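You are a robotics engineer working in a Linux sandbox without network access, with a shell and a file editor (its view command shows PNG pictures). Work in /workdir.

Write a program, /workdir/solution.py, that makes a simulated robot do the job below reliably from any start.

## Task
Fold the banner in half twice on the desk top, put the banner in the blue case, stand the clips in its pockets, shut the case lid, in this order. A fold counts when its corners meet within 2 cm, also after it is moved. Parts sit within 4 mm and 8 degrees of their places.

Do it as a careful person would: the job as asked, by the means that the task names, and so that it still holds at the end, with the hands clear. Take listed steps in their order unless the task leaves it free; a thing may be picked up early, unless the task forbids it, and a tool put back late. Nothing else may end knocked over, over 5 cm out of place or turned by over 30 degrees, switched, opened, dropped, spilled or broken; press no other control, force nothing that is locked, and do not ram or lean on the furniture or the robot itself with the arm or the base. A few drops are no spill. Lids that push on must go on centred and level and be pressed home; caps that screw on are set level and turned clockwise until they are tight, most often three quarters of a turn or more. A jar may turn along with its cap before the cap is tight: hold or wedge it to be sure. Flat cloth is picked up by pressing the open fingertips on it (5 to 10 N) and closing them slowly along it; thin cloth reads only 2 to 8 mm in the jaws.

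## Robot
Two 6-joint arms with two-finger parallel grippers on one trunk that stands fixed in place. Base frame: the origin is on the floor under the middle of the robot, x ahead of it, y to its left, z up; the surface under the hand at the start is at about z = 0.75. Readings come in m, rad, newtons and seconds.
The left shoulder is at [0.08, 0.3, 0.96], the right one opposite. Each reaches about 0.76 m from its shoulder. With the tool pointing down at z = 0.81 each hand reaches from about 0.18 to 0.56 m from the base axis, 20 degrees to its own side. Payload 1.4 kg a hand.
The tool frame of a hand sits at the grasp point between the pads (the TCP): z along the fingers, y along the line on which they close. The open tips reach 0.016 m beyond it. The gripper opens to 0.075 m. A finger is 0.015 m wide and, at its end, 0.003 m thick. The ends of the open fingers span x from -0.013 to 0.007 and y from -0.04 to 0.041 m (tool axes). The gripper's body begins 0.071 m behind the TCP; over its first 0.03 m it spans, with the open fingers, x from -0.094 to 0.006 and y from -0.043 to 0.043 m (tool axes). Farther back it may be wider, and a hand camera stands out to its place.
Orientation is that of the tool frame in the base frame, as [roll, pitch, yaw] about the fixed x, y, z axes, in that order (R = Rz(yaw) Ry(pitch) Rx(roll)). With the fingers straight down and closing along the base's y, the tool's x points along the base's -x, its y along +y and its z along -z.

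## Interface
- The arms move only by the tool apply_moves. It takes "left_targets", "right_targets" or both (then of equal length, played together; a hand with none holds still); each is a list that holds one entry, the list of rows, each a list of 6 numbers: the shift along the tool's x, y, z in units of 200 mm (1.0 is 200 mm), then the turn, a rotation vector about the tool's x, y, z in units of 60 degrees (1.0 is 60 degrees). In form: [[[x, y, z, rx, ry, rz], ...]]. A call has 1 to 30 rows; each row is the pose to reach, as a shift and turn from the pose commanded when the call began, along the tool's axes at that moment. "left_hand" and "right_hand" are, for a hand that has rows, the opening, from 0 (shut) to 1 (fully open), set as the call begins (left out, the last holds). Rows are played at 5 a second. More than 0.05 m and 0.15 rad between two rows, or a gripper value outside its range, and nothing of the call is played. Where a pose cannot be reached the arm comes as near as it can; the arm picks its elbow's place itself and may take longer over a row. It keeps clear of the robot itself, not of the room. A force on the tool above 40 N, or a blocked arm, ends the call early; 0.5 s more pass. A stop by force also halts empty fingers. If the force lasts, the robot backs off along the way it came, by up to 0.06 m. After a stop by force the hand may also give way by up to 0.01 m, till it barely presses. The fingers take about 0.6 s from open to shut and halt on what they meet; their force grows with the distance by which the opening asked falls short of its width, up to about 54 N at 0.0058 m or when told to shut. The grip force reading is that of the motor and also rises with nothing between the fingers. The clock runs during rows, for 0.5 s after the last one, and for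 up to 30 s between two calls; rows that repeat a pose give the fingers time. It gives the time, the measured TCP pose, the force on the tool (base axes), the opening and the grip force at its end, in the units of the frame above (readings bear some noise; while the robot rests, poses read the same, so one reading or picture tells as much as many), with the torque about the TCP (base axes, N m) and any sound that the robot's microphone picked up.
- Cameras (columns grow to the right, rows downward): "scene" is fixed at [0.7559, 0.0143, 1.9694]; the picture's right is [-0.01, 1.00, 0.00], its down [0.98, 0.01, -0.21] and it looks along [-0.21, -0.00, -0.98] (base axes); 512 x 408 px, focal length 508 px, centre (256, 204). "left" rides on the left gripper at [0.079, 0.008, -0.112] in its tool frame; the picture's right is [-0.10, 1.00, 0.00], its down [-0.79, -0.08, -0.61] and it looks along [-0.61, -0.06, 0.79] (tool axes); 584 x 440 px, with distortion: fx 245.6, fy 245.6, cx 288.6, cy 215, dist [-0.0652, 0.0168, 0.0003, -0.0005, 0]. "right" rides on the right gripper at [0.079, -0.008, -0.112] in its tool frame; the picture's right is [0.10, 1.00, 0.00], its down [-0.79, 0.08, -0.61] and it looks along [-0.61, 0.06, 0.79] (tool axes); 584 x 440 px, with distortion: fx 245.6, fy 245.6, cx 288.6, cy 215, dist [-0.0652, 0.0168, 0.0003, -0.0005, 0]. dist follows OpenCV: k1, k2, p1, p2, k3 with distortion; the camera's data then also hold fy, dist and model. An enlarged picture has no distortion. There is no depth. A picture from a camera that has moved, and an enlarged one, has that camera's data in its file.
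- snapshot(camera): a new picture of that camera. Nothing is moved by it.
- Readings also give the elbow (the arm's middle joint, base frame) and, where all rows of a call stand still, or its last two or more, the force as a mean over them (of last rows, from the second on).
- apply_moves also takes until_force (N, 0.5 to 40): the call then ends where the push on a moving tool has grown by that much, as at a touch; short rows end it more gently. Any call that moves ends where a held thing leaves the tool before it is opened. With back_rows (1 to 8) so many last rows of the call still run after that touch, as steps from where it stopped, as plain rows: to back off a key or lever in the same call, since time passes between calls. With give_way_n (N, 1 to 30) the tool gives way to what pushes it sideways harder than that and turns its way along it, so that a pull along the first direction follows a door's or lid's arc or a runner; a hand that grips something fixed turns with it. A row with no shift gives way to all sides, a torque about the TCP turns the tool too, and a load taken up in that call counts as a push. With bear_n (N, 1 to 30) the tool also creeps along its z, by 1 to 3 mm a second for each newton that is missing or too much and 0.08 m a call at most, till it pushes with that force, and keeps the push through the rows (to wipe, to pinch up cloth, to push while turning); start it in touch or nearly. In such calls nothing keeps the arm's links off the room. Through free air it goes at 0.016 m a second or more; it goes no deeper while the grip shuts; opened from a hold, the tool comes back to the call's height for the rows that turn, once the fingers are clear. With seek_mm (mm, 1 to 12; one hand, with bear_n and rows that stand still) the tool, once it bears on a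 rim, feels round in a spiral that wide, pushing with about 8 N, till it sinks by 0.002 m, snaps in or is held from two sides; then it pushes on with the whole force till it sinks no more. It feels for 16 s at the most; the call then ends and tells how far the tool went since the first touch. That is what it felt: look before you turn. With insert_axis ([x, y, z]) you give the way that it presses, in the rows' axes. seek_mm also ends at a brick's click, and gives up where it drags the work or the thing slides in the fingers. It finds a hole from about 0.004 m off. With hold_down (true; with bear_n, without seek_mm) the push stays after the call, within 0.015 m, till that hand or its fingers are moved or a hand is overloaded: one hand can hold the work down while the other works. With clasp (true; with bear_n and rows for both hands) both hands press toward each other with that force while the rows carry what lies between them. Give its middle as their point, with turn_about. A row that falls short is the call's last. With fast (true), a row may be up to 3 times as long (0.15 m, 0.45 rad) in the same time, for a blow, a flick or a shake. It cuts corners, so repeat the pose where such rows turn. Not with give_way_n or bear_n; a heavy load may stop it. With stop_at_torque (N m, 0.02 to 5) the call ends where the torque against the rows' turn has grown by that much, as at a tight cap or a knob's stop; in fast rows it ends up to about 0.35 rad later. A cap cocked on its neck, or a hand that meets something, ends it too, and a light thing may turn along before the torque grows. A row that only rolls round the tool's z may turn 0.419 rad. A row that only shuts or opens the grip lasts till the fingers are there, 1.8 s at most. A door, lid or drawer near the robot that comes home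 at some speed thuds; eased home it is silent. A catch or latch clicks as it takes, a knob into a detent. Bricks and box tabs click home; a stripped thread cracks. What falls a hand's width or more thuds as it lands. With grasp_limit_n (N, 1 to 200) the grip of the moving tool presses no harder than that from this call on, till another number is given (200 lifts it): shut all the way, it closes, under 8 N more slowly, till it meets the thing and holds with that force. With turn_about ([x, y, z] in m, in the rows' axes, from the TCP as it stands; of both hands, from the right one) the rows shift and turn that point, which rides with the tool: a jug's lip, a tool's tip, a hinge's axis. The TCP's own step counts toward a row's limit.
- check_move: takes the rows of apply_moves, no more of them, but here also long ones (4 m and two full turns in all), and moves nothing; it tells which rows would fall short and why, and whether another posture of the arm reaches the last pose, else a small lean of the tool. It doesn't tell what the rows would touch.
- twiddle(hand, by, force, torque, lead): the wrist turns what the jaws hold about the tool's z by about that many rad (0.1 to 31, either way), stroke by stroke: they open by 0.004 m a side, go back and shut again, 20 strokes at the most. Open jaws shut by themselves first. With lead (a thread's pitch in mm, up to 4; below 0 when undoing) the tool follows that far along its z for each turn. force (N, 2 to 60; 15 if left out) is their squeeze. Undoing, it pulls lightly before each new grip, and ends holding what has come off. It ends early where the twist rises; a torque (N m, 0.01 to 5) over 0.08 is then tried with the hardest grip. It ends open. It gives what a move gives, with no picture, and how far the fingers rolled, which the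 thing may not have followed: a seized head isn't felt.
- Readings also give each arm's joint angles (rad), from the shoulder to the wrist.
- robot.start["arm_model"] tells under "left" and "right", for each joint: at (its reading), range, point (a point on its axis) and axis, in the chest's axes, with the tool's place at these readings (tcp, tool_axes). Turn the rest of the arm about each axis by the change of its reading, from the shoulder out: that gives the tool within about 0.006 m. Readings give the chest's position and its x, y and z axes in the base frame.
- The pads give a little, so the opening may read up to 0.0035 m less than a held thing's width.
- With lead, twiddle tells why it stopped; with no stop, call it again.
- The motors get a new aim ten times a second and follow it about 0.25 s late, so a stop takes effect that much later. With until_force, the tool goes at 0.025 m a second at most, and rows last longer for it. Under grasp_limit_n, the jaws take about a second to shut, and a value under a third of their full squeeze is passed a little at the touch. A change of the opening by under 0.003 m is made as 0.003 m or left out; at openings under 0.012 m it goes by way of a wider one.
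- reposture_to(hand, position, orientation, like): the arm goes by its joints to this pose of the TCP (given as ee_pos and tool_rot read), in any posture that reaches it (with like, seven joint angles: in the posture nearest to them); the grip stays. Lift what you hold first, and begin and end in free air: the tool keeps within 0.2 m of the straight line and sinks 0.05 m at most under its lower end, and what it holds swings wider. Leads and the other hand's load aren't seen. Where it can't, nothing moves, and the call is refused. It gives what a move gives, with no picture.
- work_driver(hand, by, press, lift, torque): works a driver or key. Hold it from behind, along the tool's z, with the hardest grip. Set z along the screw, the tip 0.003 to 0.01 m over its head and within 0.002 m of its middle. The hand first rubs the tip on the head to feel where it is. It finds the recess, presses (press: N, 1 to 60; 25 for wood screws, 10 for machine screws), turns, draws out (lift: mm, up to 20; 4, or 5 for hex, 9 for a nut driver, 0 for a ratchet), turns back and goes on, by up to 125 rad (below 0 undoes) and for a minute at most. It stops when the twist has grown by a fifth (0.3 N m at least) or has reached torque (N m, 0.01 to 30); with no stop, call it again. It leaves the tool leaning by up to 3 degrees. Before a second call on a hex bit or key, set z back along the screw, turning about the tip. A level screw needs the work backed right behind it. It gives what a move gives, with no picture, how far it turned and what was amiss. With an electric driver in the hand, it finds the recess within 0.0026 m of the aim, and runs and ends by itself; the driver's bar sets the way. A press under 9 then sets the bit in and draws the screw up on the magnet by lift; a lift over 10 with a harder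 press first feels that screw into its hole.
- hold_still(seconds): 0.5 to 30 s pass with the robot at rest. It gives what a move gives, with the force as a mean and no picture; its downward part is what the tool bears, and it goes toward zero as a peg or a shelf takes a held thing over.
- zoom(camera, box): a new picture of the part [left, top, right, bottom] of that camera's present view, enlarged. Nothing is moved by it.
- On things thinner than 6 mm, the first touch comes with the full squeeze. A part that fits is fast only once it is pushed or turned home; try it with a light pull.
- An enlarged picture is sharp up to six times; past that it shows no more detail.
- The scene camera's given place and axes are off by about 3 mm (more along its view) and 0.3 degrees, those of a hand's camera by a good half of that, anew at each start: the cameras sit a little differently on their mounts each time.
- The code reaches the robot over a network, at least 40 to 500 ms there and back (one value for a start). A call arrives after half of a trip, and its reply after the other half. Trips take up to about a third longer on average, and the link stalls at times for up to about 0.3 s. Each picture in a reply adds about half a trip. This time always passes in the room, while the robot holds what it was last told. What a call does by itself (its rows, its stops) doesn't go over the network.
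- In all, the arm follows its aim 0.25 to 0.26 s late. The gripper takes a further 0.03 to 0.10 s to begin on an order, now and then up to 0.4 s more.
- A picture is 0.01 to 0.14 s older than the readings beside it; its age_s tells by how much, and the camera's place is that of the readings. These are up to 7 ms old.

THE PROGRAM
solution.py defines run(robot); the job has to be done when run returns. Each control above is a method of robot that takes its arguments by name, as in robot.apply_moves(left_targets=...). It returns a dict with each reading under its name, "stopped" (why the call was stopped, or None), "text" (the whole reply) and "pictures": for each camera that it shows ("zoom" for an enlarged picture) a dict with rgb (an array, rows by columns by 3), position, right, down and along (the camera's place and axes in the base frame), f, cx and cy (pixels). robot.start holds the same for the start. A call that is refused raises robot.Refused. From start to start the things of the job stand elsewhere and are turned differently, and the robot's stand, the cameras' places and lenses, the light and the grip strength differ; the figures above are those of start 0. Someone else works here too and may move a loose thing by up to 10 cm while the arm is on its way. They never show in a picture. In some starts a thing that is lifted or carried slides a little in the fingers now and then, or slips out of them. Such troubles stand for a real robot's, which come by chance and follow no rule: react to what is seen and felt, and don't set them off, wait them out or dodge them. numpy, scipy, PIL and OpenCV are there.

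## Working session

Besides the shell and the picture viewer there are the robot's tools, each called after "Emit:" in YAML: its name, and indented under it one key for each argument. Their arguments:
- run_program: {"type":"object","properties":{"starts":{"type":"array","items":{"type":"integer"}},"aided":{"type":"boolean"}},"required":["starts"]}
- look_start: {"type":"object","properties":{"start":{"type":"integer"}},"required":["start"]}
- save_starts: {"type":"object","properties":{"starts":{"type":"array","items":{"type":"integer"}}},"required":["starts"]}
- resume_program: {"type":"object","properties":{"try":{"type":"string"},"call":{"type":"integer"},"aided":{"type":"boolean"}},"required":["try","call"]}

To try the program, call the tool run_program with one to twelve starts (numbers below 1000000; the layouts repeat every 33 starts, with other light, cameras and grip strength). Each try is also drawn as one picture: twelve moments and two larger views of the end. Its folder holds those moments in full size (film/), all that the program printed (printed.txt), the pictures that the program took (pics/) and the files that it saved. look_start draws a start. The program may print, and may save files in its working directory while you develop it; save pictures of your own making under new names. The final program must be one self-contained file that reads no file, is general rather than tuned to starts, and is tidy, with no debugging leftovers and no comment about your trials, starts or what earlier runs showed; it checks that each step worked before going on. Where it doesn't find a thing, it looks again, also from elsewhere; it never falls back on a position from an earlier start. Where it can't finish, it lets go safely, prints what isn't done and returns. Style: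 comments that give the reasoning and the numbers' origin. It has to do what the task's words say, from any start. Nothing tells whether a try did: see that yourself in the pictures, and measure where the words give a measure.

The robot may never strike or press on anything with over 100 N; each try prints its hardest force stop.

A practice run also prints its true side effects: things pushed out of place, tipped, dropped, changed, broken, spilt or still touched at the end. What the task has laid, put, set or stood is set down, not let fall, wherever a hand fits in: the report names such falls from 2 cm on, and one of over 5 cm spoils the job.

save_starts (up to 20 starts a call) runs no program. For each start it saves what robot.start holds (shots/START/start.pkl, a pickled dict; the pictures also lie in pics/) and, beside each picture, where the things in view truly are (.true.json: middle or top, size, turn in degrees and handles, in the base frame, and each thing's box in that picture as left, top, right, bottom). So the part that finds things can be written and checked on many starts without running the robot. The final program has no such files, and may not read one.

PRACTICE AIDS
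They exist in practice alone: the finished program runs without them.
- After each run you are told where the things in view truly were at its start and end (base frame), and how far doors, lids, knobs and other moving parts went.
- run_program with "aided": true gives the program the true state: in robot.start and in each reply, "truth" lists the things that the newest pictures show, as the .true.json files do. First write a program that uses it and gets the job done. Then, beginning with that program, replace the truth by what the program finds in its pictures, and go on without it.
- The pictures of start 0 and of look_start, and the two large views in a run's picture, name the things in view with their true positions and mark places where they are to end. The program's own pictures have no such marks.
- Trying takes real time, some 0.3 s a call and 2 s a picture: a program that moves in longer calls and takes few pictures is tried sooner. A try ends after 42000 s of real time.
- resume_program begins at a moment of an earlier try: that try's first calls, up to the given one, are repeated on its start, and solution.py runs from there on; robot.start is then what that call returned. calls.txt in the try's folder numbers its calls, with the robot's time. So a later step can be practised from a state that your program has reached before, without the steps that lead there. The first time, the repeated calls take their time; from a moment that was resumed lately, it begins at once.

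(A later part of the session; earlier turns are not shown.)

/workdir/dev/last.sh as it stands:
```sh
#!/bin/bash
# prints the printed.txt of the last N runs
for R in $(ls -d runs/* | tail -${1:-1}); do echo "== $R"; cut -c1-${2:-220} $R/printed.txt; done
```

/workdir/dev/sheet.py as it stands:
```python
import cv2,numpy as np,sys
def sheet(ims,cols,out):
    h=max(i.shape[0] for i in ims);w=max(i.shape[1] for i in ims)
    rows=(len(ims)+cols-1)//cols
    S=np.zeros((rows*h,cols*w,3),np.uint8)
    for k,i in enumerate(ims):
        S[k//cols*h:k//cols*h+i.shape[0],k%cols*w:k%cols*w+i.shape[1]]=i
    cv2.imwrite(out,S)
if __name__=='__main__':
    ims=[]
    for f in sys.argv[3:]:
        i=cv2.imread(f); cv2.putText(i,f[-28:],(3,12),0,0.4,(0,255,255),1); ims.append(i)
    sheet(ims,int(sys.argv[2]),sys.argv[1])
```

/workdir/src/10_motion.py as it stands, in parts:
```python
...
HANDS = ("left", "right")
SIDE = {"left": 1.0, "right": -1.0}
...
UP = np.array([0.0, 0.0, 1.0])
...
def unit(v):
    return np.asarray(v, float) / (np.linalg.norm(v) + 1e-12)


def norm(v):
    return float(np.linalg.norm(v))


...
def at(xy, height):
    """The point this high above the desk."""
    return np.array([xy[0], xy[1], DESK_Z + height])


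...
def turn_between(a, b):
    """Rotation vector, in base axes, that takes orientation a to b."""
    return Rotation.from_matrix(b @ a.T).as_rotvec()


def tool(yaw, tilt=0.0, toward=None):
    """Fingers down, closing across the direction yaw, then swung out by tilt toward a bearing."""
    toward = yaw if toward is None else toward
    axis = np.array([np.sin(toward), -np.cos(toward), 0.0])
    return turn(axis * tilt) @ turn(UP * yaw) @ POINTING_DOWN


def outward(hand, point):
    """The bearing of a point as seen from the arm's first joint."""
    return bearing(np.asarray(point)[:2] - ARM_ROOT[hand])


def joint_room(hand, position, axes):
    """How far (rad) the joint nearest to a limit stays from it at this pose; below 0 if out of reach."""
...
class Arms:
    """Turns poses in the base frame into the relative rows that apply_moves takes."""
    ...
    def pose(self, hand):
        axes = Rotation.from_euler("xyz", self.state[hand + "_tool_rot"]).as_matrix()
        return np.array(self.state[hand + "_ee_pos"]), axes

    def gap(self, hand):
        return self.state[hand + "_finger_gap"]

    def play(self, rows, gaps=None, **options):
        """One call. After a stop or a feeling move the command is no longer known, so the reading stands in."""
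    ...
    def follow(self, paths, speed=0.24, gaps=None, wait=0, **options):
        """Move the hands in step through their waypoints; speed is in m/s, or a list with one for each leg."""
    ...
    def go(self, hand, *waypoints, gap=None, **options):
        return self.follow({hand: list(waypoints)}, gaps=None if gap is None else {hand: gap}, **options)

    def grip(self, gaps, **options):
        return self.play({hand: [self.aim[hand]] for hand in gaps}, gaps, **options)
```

```bash
cd /workdir; dev/last.sh 6; python3 dev/sheet.py v/a.png 3 $(for R in $(ls -d runs/* | tail -6); do ls $R/pics/*zoom.png; done)
```

```text
== runs/006_start1
  ban  [[0.371, 0.095, 0.752], [0.44, 0.039, 0.752], [0.577, 0.075, 0.751], [0.599, 0.141, 0.752]] 0.26 0.815
[1.6|5] hover l [0.377  0.0954 0.8755] err [-6.   1.1  5.5] [-0.5  0.3 -0.4] F [-6.2, 2.3, -0.1] gap 0.045 
[2.9|12] down l [0.382  0.0909 0.7767] err [-1.  -3.4  8.7] [-0.5  0.3 -0.4] F [-0.4, 0.2, 1.6] gap 0.045 
[3.9|25] shut l [0.3849 0.0888 0.776 ] err [ 1.9 -5.5  8. ] [-1.  -0.4 -0.4] F [-2.1, 0.9, 1.5] gap 0.0019 
[6.5|65] up l [0.5123 0.0206 1.1766] err [-7.7  5.6  6.6] [-0.2  0.3 -0.3] F [-5.2, 4.6, -4.3] gap 0.0019 
  ban  [[0.508, 0.018, 1.155], [0.529, -0.011, 1.131], [0.605, -0.043, 0.859], [0.505, -0.007, 0.891]] 0.11 1.228
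[9.3|102] dragged l [0.287  0.0253 0.781 ] err [-8.  10.3 -9. ] [ 3.   3.1 -0. ] F [3.3, -4.0, -2.8] gap 0.0019 
[12.2|126] away l [0.2037 0.4518 0.9963] err [ 3.7  1.8 -3.7] [ 2.3 -1.1  1.7] F [-2.6, -0.7, -1.7] gap 0.0398 
  ban  [[0.261, 0.016, 0.751], [0.381, -0.065, 0.752], [0.596, -0.017, 0.751], [0.476, 0.001, 0.751]] 0.3 0.8
[12.2|127] pic l [0.2037 0.4518 0.9963] err [ 3.7  1.8 -3.7] [ 2.3 -1.1  1.7] F [-2.6, -0.7, -1.7] gap 0.0398 
[13.2|130] idle l [0.1978 0.4483 0.9968] err [-2.2 -1.7 -3.2] [0.7 0.3 0.4] F [-2.1, -2.4, -2.0] gap 0.0749 
[13.2|137] idle2 l [0.1978 0.4483 0.9968] err [-2.2 -1.7 -3.2] [0.7 0.3 0.4] F [-2.1, -2.4, -2.0] gap 0.0749 
== runs/006_start12
  ban  [[0.416, 0.285, 0.763], [0.43, 0.184, 0.752], [0.534, 0.08, 0.751], [0.601, 0.16, 0.773]] 0.26 0.809
[1.7|5] hover l [0.4166 0.2774 0.8734] err [-6.5  2.1  3.4] [-0.   1.  -0.2] F [-6.8, 1.2, -0.3] gap 0.045 
[3.4|13] down l [0.4235 0.276  0.7764] err [0.4 0.7 8.4] [-0.1  0.1 -0.2] F [0.1, 1.4, 1.5] gap 0.045 
[4.9|31] shut l [0.4276 0.2755 0.7745] err [4.5 0.2 6.5] [-0.1 -1.1 -0.2] F [1.7, 0.8, 1.7] gap 0.0 
[8.2|53] up l [0.5115 0.0655 1.1715] err [-8.5  0.5  1.5] [-0.5  0.9 -0.1] F [-6.5, 2.9, -5.5] gap 0.0 
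  ban  [[0.412, 0.292, 0.756], [0.43, 0.184, 0.752], [0.534, 0.08, 0.751], [0.601, 0.16, 0.773]] 0.26 0.809
[12.1|65] dragged l [0.238  0.0734 0.7846] err [-7.   8.4 -5.4] [2.3 2.5 0.6] F [2.3, -2.5, -1.7] gap 0.0 
[16.2|76] away l [0.2062 0.4498 0.9962] err [ 6.2 -0.2 -3.8] [ 1.8 -0.8  0.7] F [-2.0, -1.1, -2.6] gap 0.04 
  ban  [[0.412, 0.292, 0.756], [0.43, 0.184, 0.752], [0.534, 0.08, 0.751], [0.601, 0.16, 0.773]] 0.26 0.809
[16.2|78] pic l [0.2062 0.4498 0.9962] err [ 6.2 -0.2 -3.8] [ 1.8 -0.8  0.7] F [-2.0, -1.1, -2.6] gap 0.04 
[18.1|81] idle l [0.201  0.4458 0.9976] err [ 1.  -4.2 -2.4] [0.4 0.3 0.5] F [-2.6, -2.2, -2.4] gap 0.075 
[18.1|88] idle2 l [0.201  0.4458 0.9976] err [ 1.  -4.2 -2.4] [0.4 0.3 0.5] F [-2.6, -2.2, -2.4] gap 0.075 
== runs/006_start2
  ban  [[0.264, 0.204, 0.766], [0.35, 0.17, 0.751], [0.477, 0.211, 0.751], [0.357, 0.166, 0.805]] 0.22 0.83
[1.9|5] hover l [0.2685 0.2063 0.8696] err [-7.3  4.3 -0.4] [ 0.3  1.7 -3.2] F [-3.7, 1.0, 0.0] gap 0.0451 
[3.6|12] down l [0.2717 0.202  0.7716] err [-4.1 -0.   3.6] [ 0.1  1.2 -0.6] F [-0.5, 0.4, 0.9] gap 0.0451 
[5.1|40] shut l [0.2782 0.199  0.7699] err [ 2.4 -3.   1.9] [-0.6 -0.4 -0.6] F [0.6, -1.0, 2.0] gap 0.0006 
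[8.6|87] up l [0.5119 0.069  1.174 ] err [-8.1  4.   4. ] [-0.3  1.1  0.2] F [-4.4, 2.2, -3.4] gap 0.0006 
  ban  [[0.517, 0.058, 1.188], [0.504, 0.044, 0.935], [0.57, 0.044, 0.751], [0.462, 0.035, 0.837]] 0.1 1.207
[12.5|126] dragged l [0.2387 0.0756 0.7843] err [-6.3 10.6 -5.7] [ 2.6  2.2 -0.3] F [2.6, -2.7, -2.1] gap 0.0006 
[16.2|148] away l [0.2059 0.4535 0.9941] err [ 5.9  3.5 -5.9] [ 1.7 -0.6  1.1] F [-1.6, 0.5, -2.5] gap 0.0394 
  ban  [[0.228, 0.051, 0.757], [0.463, 0.064, 0.751], [0.571, 0.047, 0.751], [0.498, 0.107, 0.766]] 0.37 0.79
[16.2|151] pic l [0.2059 0.4535 0.9941] err [ 5.9  3.5 -5.9] [ 1.7 -0.6  1.1] F [-1.6, 0.5, -2.5] gap 0.0394 
[18.1|155] idle l [0.1997 0.4505 0.9951] err [-0.3  0.5 -4.9] [0.3 0.4 0.4] F [-1.0, -0.3, -1.2] gap 0.0746 
[18.1|162] idle2 l [0.1997 0.4505 0.9951] err [-0.3  0.5 -4.9] [0.3 0.4 0.4] F [-1.0, -0.3, -1.2] gap 0.0746 
== runs/006_start3
  ban  [[0.355, 0.111, 0.76], [0.431, 0.087, 0.751], [0.589, 0.081, 0.751], [0.458, 0.128, 0.796]] 0.23 0.834
[1.8|5] hover l [0.3591 0.1107 0.8728] err [-7.8  0.8  2.8] [ 0.1  1.1 -0.8] F [-4.4, 1.6, -0.2] gap 0.045 
[3.1|13] down l [0.3633 0.1076 0.7778] err [-3.6 -2.3  9.8] [-0.1  0.7 -0.8] F [0.8, -0.2, 1.3] gap 0.045 
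[4.1|23] shut l [0.3671 0.1049 0.7763] err [ 0.2 -5.   8.3] [-0.7 -0.4 -0.6] F [1.2, -1.0, 2.0] gap 0.0 
[6.8|33] up l [0.5144 0.0181 1.1702] err [-5.6  3.1  0.2] [-0.2  1.1  0.1] F [0.9, 0.1, 1.4] gap 0.0 
  ban  [[0.361, 0.095, 0.751], [0.431, 0.087, 0.751], [0.589, 0.081, 0.751], [0.459, 0.127, 0.796]] 0.24 0.834
[9.7|42] dragged l [0.2876 0.0262 0.7852] err [-7.4 11.2 -4.8] [ 2.9  2.1 -0.6] F [1.5, -3.3, -0.4] gap 0.0 
[12.6|49] away l [0.2056 0.4504 0.996 ] err [ 5.6  0.4 -4. ] [ 2.2 -1.1  2.1] F [-1.6, -0.3, -2.3] gap 0.04 
  ban  [[0.361, 0.095, 0.751], [0.431, 0.087, 0.751], [0.589, 0.081, 0.751], [0.459, 0.127, 0.796]] 0.24 0.834
[12.6|51] pic l [0.2056 0.4504 0.996 ] err [ 5.6  0.4 -4. ] [ 2.2 -1.1  2.1] F [-1.6, -0.3, -2.3] gap 0.04 
[13.6|54] idle l [0.1984 0.4459 0.9976] err [-1.6 -4.1 -2.4] [0.6 0.3 0. ] F [-1.8, -3.7, -2.8] gap 0.075 
[13.6|60] idle2 l [0.1984 0.4459 0.9976] err [-1.6 -4.1 -2.4] [0.6 0.3 0. ] F [-1.8, -3.7, -2.8] gap 0.075 
== runs/006_start5
  ban  [[0.43, -0.028, 0.779], [0.504, -0.056, 0.752], [0.67, -0.058, 0.751], [0.693, 0.071, 0.751]] 0.32 0.811
[1.7|5] hover r [ 0.4452 -0.0137  0.8721] err [ 3.4 13.5  2.1] [ 3.1 -3.2 -0. ] F [-6.3, -2.3, -1.7] gap 0.0449 
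[3.3|13] down r [ 0.441  -0.022   0.7808] err [-0.8  5.2 12.8] [ 0.7 -0.3 -0.2] F [-0.7, -0.7, 2.5] gap 0.0449 
[4.7|31] shut r [ 0.4438 -0.0205  0.7797] err [ 2.   6.7 11.7] [ 1.2 -0.8 -0.2] F [-1.4, -0.7, 0.9] gap 0.0 
[7.8|53] up r [ 0.521  -0.137   1.1626] err [ 1.  -2.  -7.4] [-0.5  1.1 -0.4] F [5.6, 1.9, 5.7] gap 0.0 
  ban  [[0.419, -0.014, 0.767], [0.502, -0.056, 0.752], [0.67, -0.058, 0.751], [0.693, 0.071, 0.751]] 0.32 0.803
[11.2|63] dragged r [ 0.3436 -0.1387  0.7972] err [-1.4 -3.7  7.2] [-0.1  0.4 -0.8] F [0.7, -0.2, 2.0] gap 0.0 
[14.5|72] away r [ 0.2092 -0.4556  0.9952] err [ 9.2 -5.6 -4.8] [-2.3 -2.  -1.7] F [-2.9, 0.7, -0.6] gap 0.0401 
  ban  [[0.419, -0.014, 0.767], [0.502, -0.056, 0.752], [0.67, -0.058, 0.751], [0.693, 0.071, 0.751]] 0.32 0.803
[14.5|74] pic r [ 0.2092 -0.4556  0.9952] err [ 9.2 -5.6 -4.8] [-2.3 -2.  -1.7] F [-2.9, 0.7, -0.6] gap 0.0401 
[16.2|78] idle r [ 0.2026 -0.4508  0.9951] err [ 2.6 -0.8 -4.9] [-0.6 -0.2 -0.6] F [-1.3, 2.1, -1.1] gap 0.0751 
[16.2|84] idle2 r [ 0.2026 -0.4508  0.9951] err [ 2.6 -0.8 -4.9] [-0.6 -0.2 -0.6] F [-1.3, 2.1, -1.1] gap 0.0751 
== runs/006_start8
  ban  [[0.339, 0.218, 0.768], [0.391, 0.145, 0.75], [0.534, 0.04, 0.751], [0.414, 0.158, 0.793]] 0.21 0.842
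[1.6|5] hover l [0.3445 0.2111 0.8685] err [-3.1  1.4 -1.5] [ 0.8  2.  -0.6] F [4.5, -2.1, -0.5] gap 0.0449 
[3.2|9] down l [0.3416 0.2115 0.7952] err [0. 0. 0.] [0. 0. 0.] F [0.1, -0.8, 2.6] gap 0.0449 stopped in row 4 (left hand): the force on the tool passed its limit at 40 N (the readings are from after the stop); the comma
[4.3|14] shut l [0.3399 0.2117 0.7956] err [-1.7  0.2  0.4] [-0.   0.4  0. ] F [-0.7, 0.6, 0.4] gap 0.0 
[7.3|24] up l [0.5091 0.0189 1.1682] err [-10.9   3.9  -1.8] [-0.3  1.6  0.2] F [-5.5, 4.3, -5.5] gap 0.0 
  ban  [[0.339, 0.218, 0.768], [0.391, 0.145, 0.75], [0.534, 0.04, 0.751], [0.414, 0.158, 0.793]] 0.21 0.842
[10.2|34] dragged l [0.2846 0.0271 0.7786] err [-10.4  12.1 -11.4] [3.2 3.1 0.5] F [2.8, -3.9, -2.3] gap 0.0 
[13.3|42] away l [0.2048 0.4555 0.996 ] err [ 4.8  5.5 -4. ] [ 2.4 -0.8  2. ] F [-2.4, -1.1, -2.3] gap 0.0401 
  ban  [[0.339, 0.218, 0.768], [0.391, 0.145, 0.75], [0.534, 0.04, 0.751], [0.414, 0.158, 0.793]] 0.21 0.842
[13.3|44] pic l [0.2048 0.4555 0.996 ] err [ 4.8  5.5 -4. ] [ 2.4 -0.8  2. ] F [-2.4, -1.1, -2.3] gap 0.0401 
[14.4|46] idle l [0.1994 0.4497 0.9972] err [-0.6 -0.3 -2.8] [0.6 0.3 0.6] F [-1.7, -2.1, -2.3] gap 0.0751 
[14.4|52] idle2 l [0.1994 0.4497 0.9972] err [-0.6 -0.3 -2.8] [0.6 0.3 0.6] F [-1.7, -2.1, -2.3] gap 0.0751 
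```

View /workdir/v/a.png

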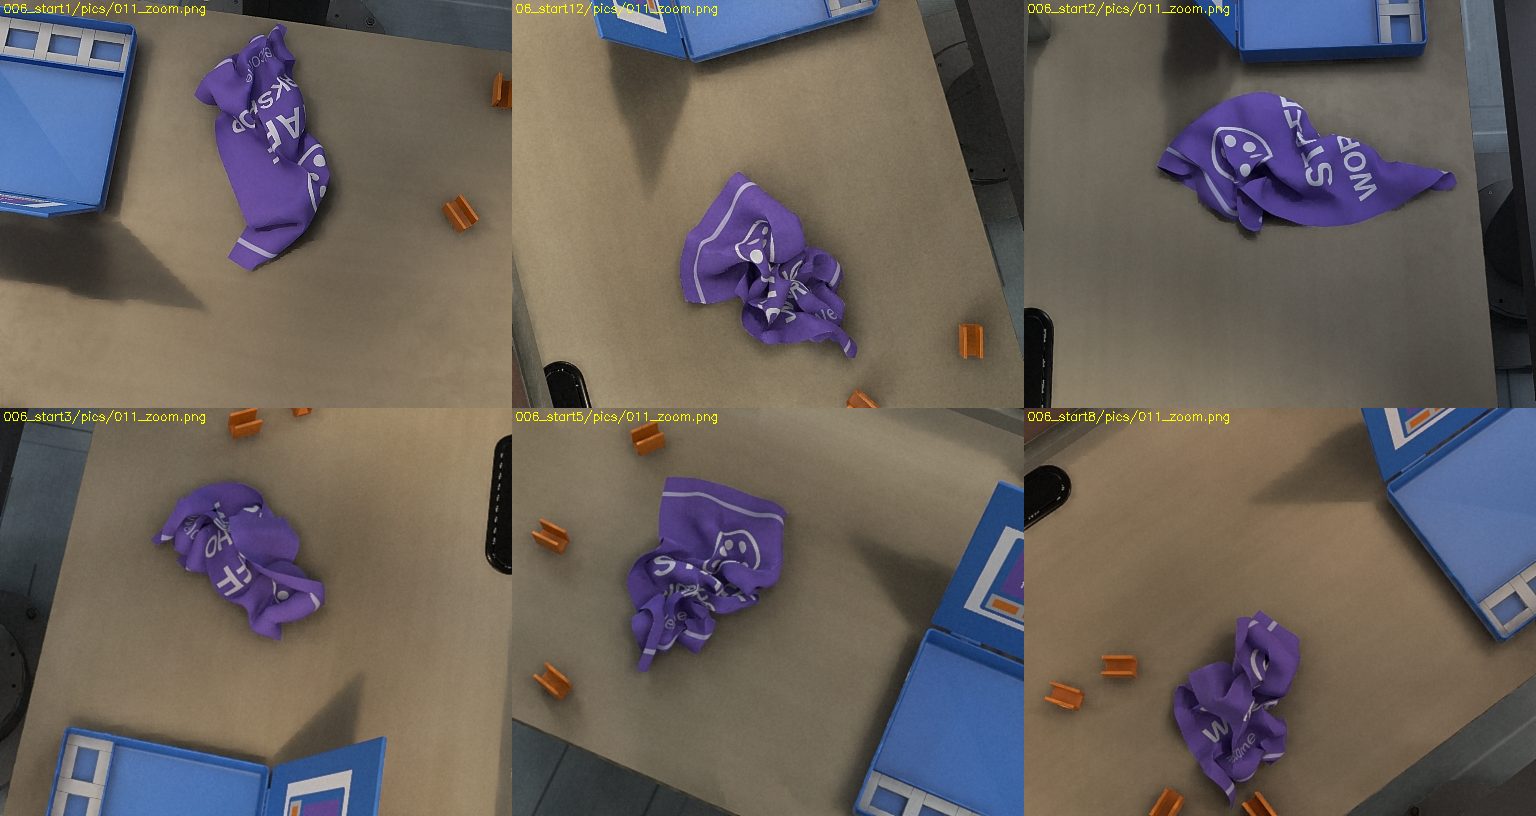

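```bash
cd /workdir
cat > dev/dbg.py <<'E'
import time as _time, pickle as _pickle
_T0=_time.time()
_A=[None]
def log(*x):
    t=_A[0].state['time'] if _A[0] else 0
    with open('log.txt','a') as f: print(f"[{t}|{_time.time()-_T0:.0f}]",*x,file=f)
def thing(r,name): return [t for t in r.get('truth',[]) if t['name']==name]
def show(a,tag,hands=HANDS):
    _A[0]=a
    for h in hands:
        p,R=a.pose(h)
        log(tag,h[0],p.round(3),'err',np.round((p-a.aim[h][0])*1000).astype(int),np.round(np.degrees(turn_between(a.aim[h][1],R))).astype(int),'F',a.state[h+'_force'],'gap',a.gap(h),(a.state['stopped'] or '')[:90])
def ban(r,tag=''):
    t=thing(r,'banner')
    if t:
        C=np.array(t[0]['own_corners'])
        log('  ban',tag,t[0]['own_corners'],t[0]['lies_open'],t[0]['top_z'],[int(1000*norm(C[i]-C[(i+1)%4])) for i in range(4)]); return C
def proj0(c,p):
    d=np.array(p)-c['position']; z=d@c['along']
    return np.array([c['cx']+c['f']*(d@c['right'])/z,c['cy']+c['f']*(d@c['down'])/z])
def zoom_at(robot,c,p,half):
    u=proj0(c,p); r=half*c['f']/((np.array(p)-c['position'])@c['along'])
    box=[max(0,int(u[0]-r)),max(0,int(u[1]-r)),min(512,int(u[0]+r)),min(408,int(u[1]+r))]
    return robot.zoom(camera='scene',box=box)
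def lean(hand,p,yaw=None,tmin=0.0,room=0.2):
    o=outward(hand,p)
    for t in np.arange(tmin,1.5,0.05):
        R=tool(o if yaw is None else yaw,t,o)
        if joint_room(hand,np.array(p),R)>room: return np.array(p),R
    log('unreachable',hand,p); return np.array(p),tool(o if yaw is None else yaw,0.6,o)
E
cat > dev/e4.py <<'E'
def pinch(a,h,xy,opening=0.04):
    p,R=lean(h,at(xy,0.02))
    a.go(h,(at(xy,0.10),R),gap=opening,speed=0.4); 
    a.go(h,(at(xy,0.022),R),speed=0.12); show(a,'low',[h])
    e=a.pose(h)[0]-at(xy,0.022); 
    a.play({h:[(a.aim[h][0]-[e[0],e[1],0],R)]*7},bear_n=6,insert_axis=(R.T@-UP).tolist()); show(a,'bear',[h])
    a.play({h:[a.aim[h]]*5},{h:0},bear_n=6,insert_axis=(R.T@-UP).tolist()); show(a,'shut',[h])
def stretch(a,x,yc,z,d0):
    P=lambda d:{h:[lean(h,[x,yc+SIDE[h]*d/2,z])] for h in HANDS}
    a.follow(P(d0)); show(a,'lifted')
    a.follow(P(0.48),speed=0.06,until_force=8); show(a,'taut')
    d=norm(a.pose('left')[0]-a.pose('right')[0]); log('span',d)
    return d
def run(robot):
    a=Arms(robot); _A[0]=a; cam=robot.start['pictures']['scene']
    C=ban(robot.start); case=np.array(thing(robot.start,'blue case')[0]['centre'])
    xe=case[0]-0.175; yc=max(case[1]+0.37,0.0)
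    look=lambda tag:ban(zoom_at(robot,cam,[case[0]+0.03,yc,0.75],0.28),tag)
    h,o='left','right'
    home=lambda k:(np.array([0.2,0.45*SIDE[k],1.0]),tool(0.6*SIDE[k]))
    a.follow({k:[(a.aim[k][0]+[0,0,0.04],a.aim[k][1])] for k in HANDS})
    pinch(a,h,C[0]+0.022*unit(C.mean(0)-C[0]))
    x=xe+0.13
    a.go(h,lean(h,a.aim[h][0]+[0,0,0.15]),lean(h,[x,yc-0.12,1.19]),lean(h,[x,yc+0.02,1.0]),lean(h,[x,yc+0.19,0.87])); show(a,'dragged',[h])
    C=look('kite')
    g=C[2]+0.02*unit(C[0]-C[2])
    a.go(o,lean(o,at(g,0.15)),speed=0.4)
    pinch(a,o,g)
    a.follow({k:[lean(k,[*a.aim[k][0][:2],0.92])] for k in HANDS})
    d=stretch(a,x+0.12,yc,1.0,0.3)-0.015
    C=look('taut')
    P=lambda *xz:{h:[lean(h,[x,yc+SIDE[h]*d/2,z]) for x,z in xz] for h in HANDS}
    a.follow(P((xe+0.26,0.97),(xe+0.15,0.85),(xe+0.03,0.79))); show(a,'laid')
    a.grip({k:0.03 for k in HANDS})
    a.follow({k:[(a.aim[k][0]+[0,0,0.1],a.aim[k][1]),home(k)] for k in HANDS},speed=[0.24,0.5])
    C=look('laid')
E
cat src/10_motion.py dev/dbg.py dev/e4.py > solution.py
cat > dev/last.sh <<'E'
#!/bin/bash
# prints log.txt of the last batch of runs (optional grep pattern)
B=$(ls runs | tail -1 | cut -d_ -f1)
for R in runs/${B}_*; do echo "== $R"; cat $R/log.txt 2>/dev/null | grep -E "${1:-.}" | cut -c1-${2:-200}; done
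E
cat > dev/pics.sh <<'E'
#!/bin/bash
# contact sheet of the last batch: pics.sh COLS GLOB
B=$(ls runs | tail -1 | cut -d_ -f1)
python3 dev/sheet.py v/a.png $1 $(ls runs/${B}_*/pics/*$2.png | grep -v /000_)
E
chmod +x dev/*.sh
python3 - <<'E'
exec(open('/workdir/solution.py').read())
for t in (0,.2,.4,.5,.6,.7,.8):
    print(t,[round(float(max([x for x in np.arange(.2,.9,.005) if joint_room('left',np.array([x,.3,z]),tool(0,t))>.15] or [0])),3) for z in (.766,.85,.95,1.05)])
E
```

```text
0 [0.545, 0.525, 0.435, 0.0]
0.2 [0.595, 0.58, 0.53, 0.0]
0.4 [0.64, 0.63, 0.59, 0.505]
0.5 [0.665, 0.655, 0.615, 0.555]
0.6 [0.69, 0.68, 0.645, 0.585]
0.7 [0.71, 0.7, 0.67, 0.615]
0.8 [0.735, 0.725, 0.695, 0.645]
```

Emit:
run_program:
  starts: [0,3,7,19]
  aided: true

```text
start 0: the program ran to its end; ended at 37 s after 20 calls; force stops 0; side effects: none; picture: runs/007_start0/film.png
truly, at the start (base frame, m): banner middle [0.558, 0.104, 0.769], its own corners [[0.41, 0.13, 0.774], [0.492, 0.093, 0.751], [0.665, 0.091, 0.751], [0.648, 0.201, 0.751]], 28% lying open; desk top top [0.535, 0.01, 0.75], turned -90.0 degrees; banner case top [0.466, -0.315, 0.754], turned -90.0 degrees; orange banner clip middle [0.506, 0.49, 0.765], turned -175.0 degrees; orange banner clip middle [0.563, 0.251, 0.765], turned 34.0 degrees; orange banner clip middle [0.606, 0.327, 0.765], turned -106.0 degrees; orange banner clip middle [0.433, 0.323, 0.765], turned -97.0 degrees; case lid middle [0.601, -0.315, 0.924], turned to 105.0 degrees (shut 0.0, open 105.0); blue case middle [0.435, -0.315, 0.772], turned -90.0 degrees
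truly, at the end (base frame, m): banner middle [0.326, 0.016, 0.755], its own corners [[0.288, 0.256, 0.751], [0.422, 0.015, 0.752], [0.261, -0.191, 0.751], [0.381, -0.031, 0.751]], 38% lying open; desk top top [0.535, 0.01, 0.75], turned -90.0 degrees; banner case top [0.466, -0.315, 0.754], turned -90.0 degrees; orange banner clip middle [0.506, 0.49, 0.765], turned -175.0 degrees; orange banner clip middle [0.563, 0.251, 0.765], turned 34.0 degrees; orange banner clip middle [0.606, 0.327, 0.765], turned -106.0 degrees; orange banner clip middle [0.433, 0.323, 0.765], turned -97.0 degrees; case lid middle [0.601, -0.315, 0.924], turned to 105.0 degrees (shut 0.0, open 105.0); blue case middle [0.435, -0.315, 0.772], turned -90.0 degrees
truly, parts that move: case lid turns from 0 (shut) to 105 (open) degrees: 105 at the start, 105 to 105 on the way, 105 at the end; right cable flap turns from 0 (shut) to 100 (open) degrees: -0 at the start, -0 to -0 on the way, -0 at the end

start 3: the program ran to its end; ended at 35 s after 20 calls; force stops 0; side effects: none; picture: runs/007_start3/film.png
truly, at the start (base frame, m): banner middle [0.485, 0.092, 0.773], its own corners [[0.355, 0.111, 0.76], [0.431, 0.087, 0.751], [0.589, 0.081, 0.751], [0.458, 0.128, 0.796]], 23% lying open; desk top top [0.535, 0.01, 0.75], turned -90.0 degrees; banner case top [0.466, -0.315, 0.754], turned -90.0 degrees; orange banner clip middle [0.365, 0.334, 0.765], turned -121.0 degrees; orange banner clip middle [0.458, 0.289, 0.765], turned -152.0 degrees; orange banner clip middle [0.317, 0.443, 0.765], turned 8.0 degrees; orange banner clip middle [0.527, 0.344, 0.765], turned 117.0 degrees; case lid middle [0.601, -0.315, 0.924], turned to 105.0 degrees (shut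 0.0, open 105.0); blue case middle [0.435, -0.315, 0.772], turned -90.0 degrees
truly, at the end (base frame, m): banner middle [0.412, -0.027, 0.764], its own corners [[0.45, 0.136, 0.771], [0.415, 0.057, 0.751], [0.262, -0.086, 0.769], [0.459, -0.025, 0.783]], 28% lying open; desk top top [0.535, 0.01, 0.75], turned -90.0 degrees; banner case top [0.466, -0.315, 0.754], turned -90.0 degrees; orange banner clip middle [0.365, 0.334, 0.765], turned -121.0 degrees; orange banner clip middle [0.458, 0.289, 0.765], turned -152.0 degrees; orange banner clip middle [0.317, 0.443, 0.765], turned 8.0 degrees; orange banner clip middle [0.527, 0.344, 0.765], turned 117.0 degrees; case lid middle [0.601, -0.315, 0.924], turned to 105.0 degrees (shut 0.0, open 105.0); blue case middle [0.435, -0.315, 0.772], turned -90.0 degrees
truly, parts that move: case lid turns from 0 (shut) to 105 (open) degrees: 105 at the start, 105 to 105 on the way, 105 at the end; right cable flap turns from 0 (shut) to 100 (open) degrees: -0 at the start, -0 to -0 on the way, -0 at the end

start 7: the program ran to its end; ended at 36 s after 20 calls; force stops 0; side effects: none; picture: runs/007_start7/film.png
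truly, at the start (base frame, m): banner middle [0.59, 0.12, 0.768], its own corners [[0.455, 0.172, 0.764], [0.521, 0.113, 0.752], [0.703, 0.124, 0.751], [0.7, 0.203, 0.751]], 29% lying open; desk top top [0.535, 0.01, 0.75], turned -90.0 degrees; banner case top [0.466, -0.315, 0.754], turned -90.0 degrees; orange banner clip middle [0.304, 0.394, 0.765], turned 3.0 degrees; orange banner clip middle [0.606, 0.417, 0.765], turned -67.0 degrees; orange banner clip middle [0.298, 0.315, 0.765], turned -77.0 degrees; orange banner clip middle [0.426, 0.386, 0.765], turned 152.0 degrees; case lid middle [0.601, -0.315, 0.924], turned to 105.0 degrees (shut 0.0, open 105.0); blue case middle [0.435, -0.315, 0.772], turned -90.0 degrees
truly, at the end (base frame, m): banner middle [0.367, 0.079, 0.761], its own corners [[0.265, 0.226, 0.751], [0.39, 0.207, 0.755], [0.289, -0.147, 0.751], [0.534, -0.005, 0.757]], 48% lying open; desk top top [0.535, 0.01, 0.75], turned -90.0 degrees; banner case top [0.466, -0.315, 0.754], turned -90.0 degrees; orange banner clip middle [0.304, 0.394, 0.765], turned 3.0 degrees; orange banner clip middle [0.606, 0.417, 0.765], turned -67.0 degrees; orange banner clip middle [0.298, 0.315, 0.765], turned -77.0 degrees; orange banner clip middle [0.426, 0.386, 0.765], turned 152.0 degrees; case lid middle [0.601, -0.315, 0.924], turned to 105.0 degrees (shut 0.0, open 105.0); blue case middle [0.435, -0.315, 0.772], turned -90.0 degrees
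truly, parts that move: case lid turns from 0 (shut) to 105 (open) degrees: 105 at the start, 105 to 105 on the way, 105 at the end; right cable flap turns from 0 (shut) to 100 (open) degrees: -0 at the start, -0 to -0 on the way, -0 at the end

start 19: the program ran to its end; ended at 34 s after 20 calls; force stops 0; side effects: none; picture: runs/007_start19/film.png
truly, at the start (base frame, m): banner middle [0.52, 0.064, 0.771], its own corners [[0.412, 0.157, 0.77], [0.446, 0.093, 0.751], [0.608, 0.02, 0.751], [0.574, 0.14, 0.773]], 26% lying open; desk top top [0.535, 0.01, 0.75], turned -90.0 degrees; banner case top [0.466, -0.315, 0.754], turned -90.0 degrees; orange banner clip middle [0.416, 0.341, 0.765], turned -92.0 degrees; orange banner clip middle [0.636, 0.265, 0.765], turned 28.0 degrees; orange banner clip middle [0.359, 0.422, 0.765], turned -17.0 degrees; orange banner clip middle [0.545, 0.392, 0.765], turned -166.0 degrees; case lid middle [0.601, -0.315, 0.924], turned to 105.0 degrees (shut 0.0, open 105.0); blue case middle [0.435, -0.315, 0.772], turned -90.0 degrees
truly, at the end (base frame, m): banner middle [0.429, 0.153, 0.761], its own corners [[0.24, 0.195, 0.752], [0.438, 0.242, 0.789], [0.402, 0.015, 0.751], [0.527, 0.178, 0.751]], 35% lying open; desk top top [0.535, 0.01, 0.75], turned -90.0 degrees; banner case top [0.466, -0.315, 0.754], turned -90.0 degrees; orange banner clip middle [0.416, 0.341, 0.765], turned -92.0 degrees; orange banner clip middle [0.636, 0.265, 0.765], turned 28.0 degrees; orange banner clip middle [0.359, 0.422, 0.765], turned -17.0 degrees; orange banner clip middle [0.545, 0.392, 0.765], turned -166.0 degrees; case lid middle [0.601, -0.315, 0.924], turned to 105.0 degrees (shut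 0.0, open 105.0); blue case middle [0.435, -0.315, 0.772], turned -90.0 degrees
truly, parts that move: case lid turns from 0 (shut) to 105 (open) degrees: 105 at the start, 105 to 105 on the way, 105 at the end; right cable flap turns from 0 (shut) to 100 (open) degrees: -0 at the start, -0 to -0 on the way, -0 at the end
```

```bash
cd /workdir; ls runs/$(ls runs | tail -1); dev/last.sh; dev/pics.sh 3 zoom
```

```text
calls.txt
film
film.png
log.txt
pics
printed.txt
solution.py
== runs/007_start0
[0.0|0]   ban  [[0.41, 0.13, 0.774], [0.492, 0.093, 0.751], [0.665, 0.091, 0.751], [0.648, 0.201, 0.751]] 0.28 0.812 [92, 173, 111, 249]
[4.1|12] low l [0.431 0.128 0.782] err [-1 -2 10] [0 0 0] F [1.0, 0.2, 2.0] gap 0.04 
[6.3|30] bear l [0.435 0.128 0.766] err [0 0 0] [0 0 0] F [-0.1, -1.3, 5.9] gap 0.04 
[8.6|49] shut l [0.438 0.134 0.766] err [0 0 0] [0 0 0] F [0.1, 0.6, 8.1] gap 0.0018 
[14.0|98] dragged l [0.388 0.244 0.859] err [ -2  -1 -11] [-1  1  0] F [0.3, 0.4, 0.6] gap 0.0018 
[14.0|102]   ban kite [[0.367, 0.246, 0.863], [0.382, 0.04, 0.752], [0.481, -0.039, 0.751], [0.368, -0.036, 0.771]] 0.4 0.872 [234, 126, 114, 296]
[19.4|140] low r [ 0.466 -0.023  0.772] err [-9 -1  0] [-1  1  0] F [5.9, 6.3, 4.4] gap 0.04 
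[21.6|159] bear r [ 0.482 -0.016  0.771] err [0 0 0] [0 0 0] F [-7.1, -3.5, 5.1] gap 0.0398 
[24.3|180] shut r [ 0.483 -0.016  0.77 ] err [0 0 0] [0 0 0] F [3.9, 4.0, 7.3] gap 0.0018 
[27.9|221] lifted l [0.514 0.206 0.985] err [  4   1 -15] [-1  0  0] F [-6.4, 1.9, -1.7] gap 0.0018 
[27.9|221] lifted r [ 0.512 -0.095  0.958] err [  2   0 -42] [-1  3  0] F [0.6, 0.2, -2.7] gap 0.0018 
[29.4|237] taut l [0.514 0.209 0.985] err [0 0 0] [0 0 0] F [0.8, 0.5, 0.3] gap 0.0018 stopped in row 2 (right hand): the force on the tool changed by as much as was asked; the 
[29.4|237] taut r [ 0.511 -0.099  0.964] err [0 0 0] [0 0 0] F [-2.7, -1.1, -1.1] gap 0.0018 stopped in row 2 (right hand): the force on the tool changed by as much as was asked; the 
[29.4|237] span 0.30895567643272065
[29.4|242]   ban taut [[0.49, 0.212, 0.981], [0.498, 0.029, 0.798], [0.513, -0.112, 0.924], [0.451, -0.009, 0.751]] 0.25 1.005 [258, 189, 210, 321]
[32.5|269] laid l [0.282 0.209 0.789] err [-9  7 -1] [1 4 0] F [2.3, -0.4, -2.5] gap 0.0018 
[32.5|269] laid r [ 0.278 -0.101  0.781] err [-12  -9  -9] [-3  3  0] F [3.9, 2.2, -3.2] gap 0.0018 
[36.2|299]   ban laid [[0.288, 0.256, 0.751], [0.422, 0.015, 0.752], [0.261, -0.191, 0.751], [0.381, -0.031, 0.751]] 0.38 0.785 [275, 261, 200, 301]
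== runs/007_start19
[0.0|0]   ban  [[0.412, 0.157, 0.77], [0.446, 0.093, 0.751], [0.608, 0.02, 0.751], [0.574, 0.14, 0.773]] 0.26 0.813 [74, 177, 126, 162]
[3.3|11] low l [0.431 0.143 0.782] err [-1 -3 10] [0 0 0] F [0.3, -0.4, 1.6] gap 0.0399 
[5.2|25] bear l [0.435 0.145 0.767] err [0 0 0] [0 0 0] F [-0.5, -1.3, 4.4] gap 0.0399 
[11.6|89] shut l [0.435 0.143 0.766] err [0 0 0] [0 0 0] F [-2.2, 0.1, 9.0] gap 0.0028 
[16.8|130] dragged l [0.387 0.25  0.857] err [ -3   5 -13] [0 1 0] F [-0.7, 0.1, 1.5] gap 0.0024 
[16.8|132]   ban kite [[0.371, 0.255, 0.888], [0.442, 0.17, 0.752], [0.393, -0.104, 0.751], [0.433, 0.063, 0.751]] 0.35 0.903 [175, 278, 171, 243]
[20.2|163] low r [ 0.392 -0.082  0.78 ] err [1 3 8] [0 0 0] F [-0.4, 0.9, 1.5] gap 0.0399 
[22.2|180] bear r [ 0.396 -0.082  0.769] err [0 0 0] [0 0 0] F [-2.1, -0.3, 6.8] gap 0.0399 
[24.4|203] shut r [ 0.398 -0.083  0.768] err [0 0 0] [0 0 0] F [-2.6, -0.4, 8.2] gap 0.0 
[27.4|235] lifted l [0.511 0.209 0.986] err [  1   4 -14] [0 0 0] F [-5.9, 0.9, -2.0] gap 0.0024 
[27.4|235] lifted r [ 0.507 -0.098  0.968] err [ -3  -3 -32] [-1  3  0] F [-3.9, -1.3, -3.1] gap 0.0 
[28.7|247] taut l [0.512 0.212 0.985] err [0 0 0] [0 0 0] F [-0.2, 0.3, 0.0] gap 0.0024 stopped in row 2 (right hand): the force on the tool changed by as much as was asked; the 
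[28.7|247] taut r [ 0.509 -0.103  0.966] err [0 0 0] [0 0 0] F [0.2, 0.3, -0.3] gap 0.0 stopped in row 2 (right hand): the force on the tool changed by as much as was asked; the 
[28.7|247] span 0.3156541620191313
[28.7|248]   ban taut [[0.486, 0.218, 1.006], [0.585, 0.237, 0.839], [0.407, 0.04, 0.751], [0.558, 0.159, 0.751]] 0.25 1.036 [195, 279, 192, 271]
[30.9|269] laid l [0.278 0.211 0.789] err [-12   6  -1] [1 4 0] F [1.6, -1.5, -2.5] gap 0.0024 
[30.9|269] laid r [ 0.281 -0.105  0.787] err [-9 -9 -3] [-3  3  1] F [2.9, 2.8, -2.3] gap 0.0 
[34.2|292]   ban laid [[0.24, 0.195, 0.752], [0.438, 0.242, 0.789], [0.402, 0.015, 0.751], [0.527, 0.178, 0.751]] 0.35 0.8 [206, 232, 205, 287]
== runs/007_start3
[0.0|0]   ban  [[0.355, 0.111, 0.76], [0.431, 0.087, 0.751], [0.589, 0.081, 0.751], [0.458, 0.128, 0.796]] 0.23 0.834 [80, 158, 146, 110]
[3.8|11] low l [0.375 0.104 0.781] err [-2 -5  9] [ 0  0 -1] F [0.5, -0.5, 2.2] gap 0.04 
[5.8|27] bear l [0.382 0.107 0.769] err [0 0 0] [0 0 0] F [-1.5, -0.3, 7.6] gap 0.04 
[7.9|44] shut l [0.385 0.109 0.768] err [0 0 0] [0 0 0] F [-0.2, 0.5, 8.5] gap 0.0 
[12.9|59] dragged l [0.387 0.247 0.856] err [ -3   2 -14] [0 2 0] F [0.4, 1.0, 1.3] gap 0.0 
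[12.9|60]   ban kite [[0.349, 0.108, 0.751], [0.431, 0.084, 0.751], [0.589, 0.081, 0.751], [0.459, 0.128, 0.797]] 0.24 0.834 [85, 158, 145, 120]
[17.1|77] low r [0.566 0.085 0.778] err [-3  2  6] [0 1 0] F [2.8, 2.6, 0.3] gap 0.04 
[19.1|94] bear r [0.576 0.087 0.776] err [0 0 0] [0 0 0] F [-8.1, -5.7, 5.6] gap 0.04 
[25.4|147] shut r [0.591 0.099 0.775] err [0 0 0] [0 0 0] F [-5.0, -2.6, 7.4] gap 0.0018 
[28.4|171] lifted l [0.513 0.208 0.987] err [  3   3 -13] [0 0 0] F [-7.5, 2.2, -3.0] gap 0.0 
[28.4|171] lifted r [ 0.525 -0.089  0.985] err [ 15   6 -15] [-2  0  0] F [-6.3, -3.2, -1.2] gap 0.0018 
[29.7|183] taut l [0.513 0.215 0.984] err [0 0 0] [0 0 0] F [-2.6, 1.3, -0.2] gap 0.0 stopped in row 2 (right hand): the force on the tool changed by as much as was asked; the 
[29.7|183] taut r [ 0.524 -0.097  0.966] err [0 0 0] [0 0 0] F [-6.6, -3.5, -3.2] gap 0.0018 stopped in row 2 (right hand): the force on the tool changed by as much as was asked; the 
[29.7|183] span 0.31217760970319447
[29.7|184]   ban taut [[0.422, 0.142, 0.768], [0.416, 0.058, 0.751], [0.516, -0.107, 0.948], [0.526, 0.012, 0.794]] 0.23 0.953 [85, 275, 194, 168]
[32.0|207] laid l [0.276 0.21  0.79 ] err [-14   6   0] [ 1  4 -1] F [2.2, -0.7, -2.0] gap 0.0 
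[32.0|207] laid r [ 0.265 -0.11   0.786] err [-25 -16  -4] [-4  5  0] F [2.5, 2.8, -3.7] gap 0.0018 
[35.1|232]   ban laid [[0.45, 0.136, 0.771], [0.415, 0.057, 0.751], [0.262, -0.086, 0.769], [0.459, -0.025, 0.783]] 0.28 0.798 [88, 210, 206, 161]
== runs/007_start7
[0.0|0]   ban  [[0.455, 0.172, 0.764], [0.521, 0.113, 0.752], [0.703, 0.124, 0.751], [0.7, 0.203, 0.751]] 0.29 0.808 [89, 182, 79, 247]
[3.7|11] low l [0.478 0.167 0.783] err [ 1 -2 11] [ 0 -1  0] F [-0.8, -0.3, 1.6] gap 0.0399 
[5.9|27] bear l [0.481 0.166 0.766] err [0 0 0] [0 0 0] F [-0.4, -0.5, 4.9] gap 0.0399 
[8.8|53] shut l [0.48  0.164 0.765] err [0 0 0] [0 0 0] F [-1.6, -1.3, 7.9] gap 0.0017 
[14.2|106] dragged l [0.386 0.248 0.855] err [ -4   3 -15] [1 2 0] F [0.0, 0.4, 0.8] gap 0.0017 
[14.2|110]   ban kite [[0.359, 0.255, 0.861], [0.423, 0.277, 0.784], [0.446, -0.085, 0.751], [0.445, 0.071, 0.751]] 0.28 0.881 [102, 364, 156, 230]
[19.1|147] low r [ 0.441 -0.063  0.783] err [ 0  4 11] [0 0 0] F [-0.7, 0.7, 1.6] gap 0.0399 
[21.3|165] bear r [ 0.445 -0.064  0.767] err [0 0 0] [0 0 0] F [-0.6, 0.5, 5.5] gap 0.0399 
[24.4|193] shut r [ 0.444 -0.063  0.767] err [0 0 0] [0 0 0] F [-2.4, -0.7, 8.3] gap 0.0017 
[27.6|231] lifted l [0.511 0.209 0.983] err [  1   4 -17] [0 0 0] F [-6.5, 2.0, -3.6] gap 0.0017 
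[27.6|231] lifted r [ 0.51  -0.095  0.964] err [  0   0 -36] [-1  2  0] F [-2.1, -0.1, -2.5] gap 0.0017 
[29.0|246] taut l [0.509 0.211 0.981] err [0 0 0] [0 0 0] F [-1.1, -0.2, 0.2] gap 0.0017 stopped in row 2 (right hand): the force on the tool changed by as much as was asked; the 
[29.0|246] taut r [ 0.51  -0.097  0.965] err [0 0 0] [0 0 0] F [0.1, -1.0, -0.8] gap 0.0017 stopped in row 2 (right hand): the force on the tool changed by as much as was asked; the 
[29.0|246] span 0.3085119608702392
[29.0|249]   ban taut [[0.479, 0.218, 0.975], [0.498, 0.192, 0.874], [0.509, -0.101, 0.946], [0.544, 0.034, 0.754]] 0.22 1.01 [106, 301, 237, 294]
[31.7|276] laid l [0.279 0.208 0.786] err [-11   6  -4] [2 4 0] F [2.5, 0.5, -2.8] gap 0.0017 
[31.7|276] laid r [ 0.281 -0.101  0.786] err [-9 -9 -4] [-2  3  0] F [2.5, 2.5, -1.4] gap 0.0017 
[35.2|304]   ban laid [[0.265, 0.226, 0.751], [0.39, 0.207, 0.755], [0.289, -0.147, 0.751], [0.534, -0.005, 0.757]] 0.48 0.804 [126, 368, 283, 354]
```

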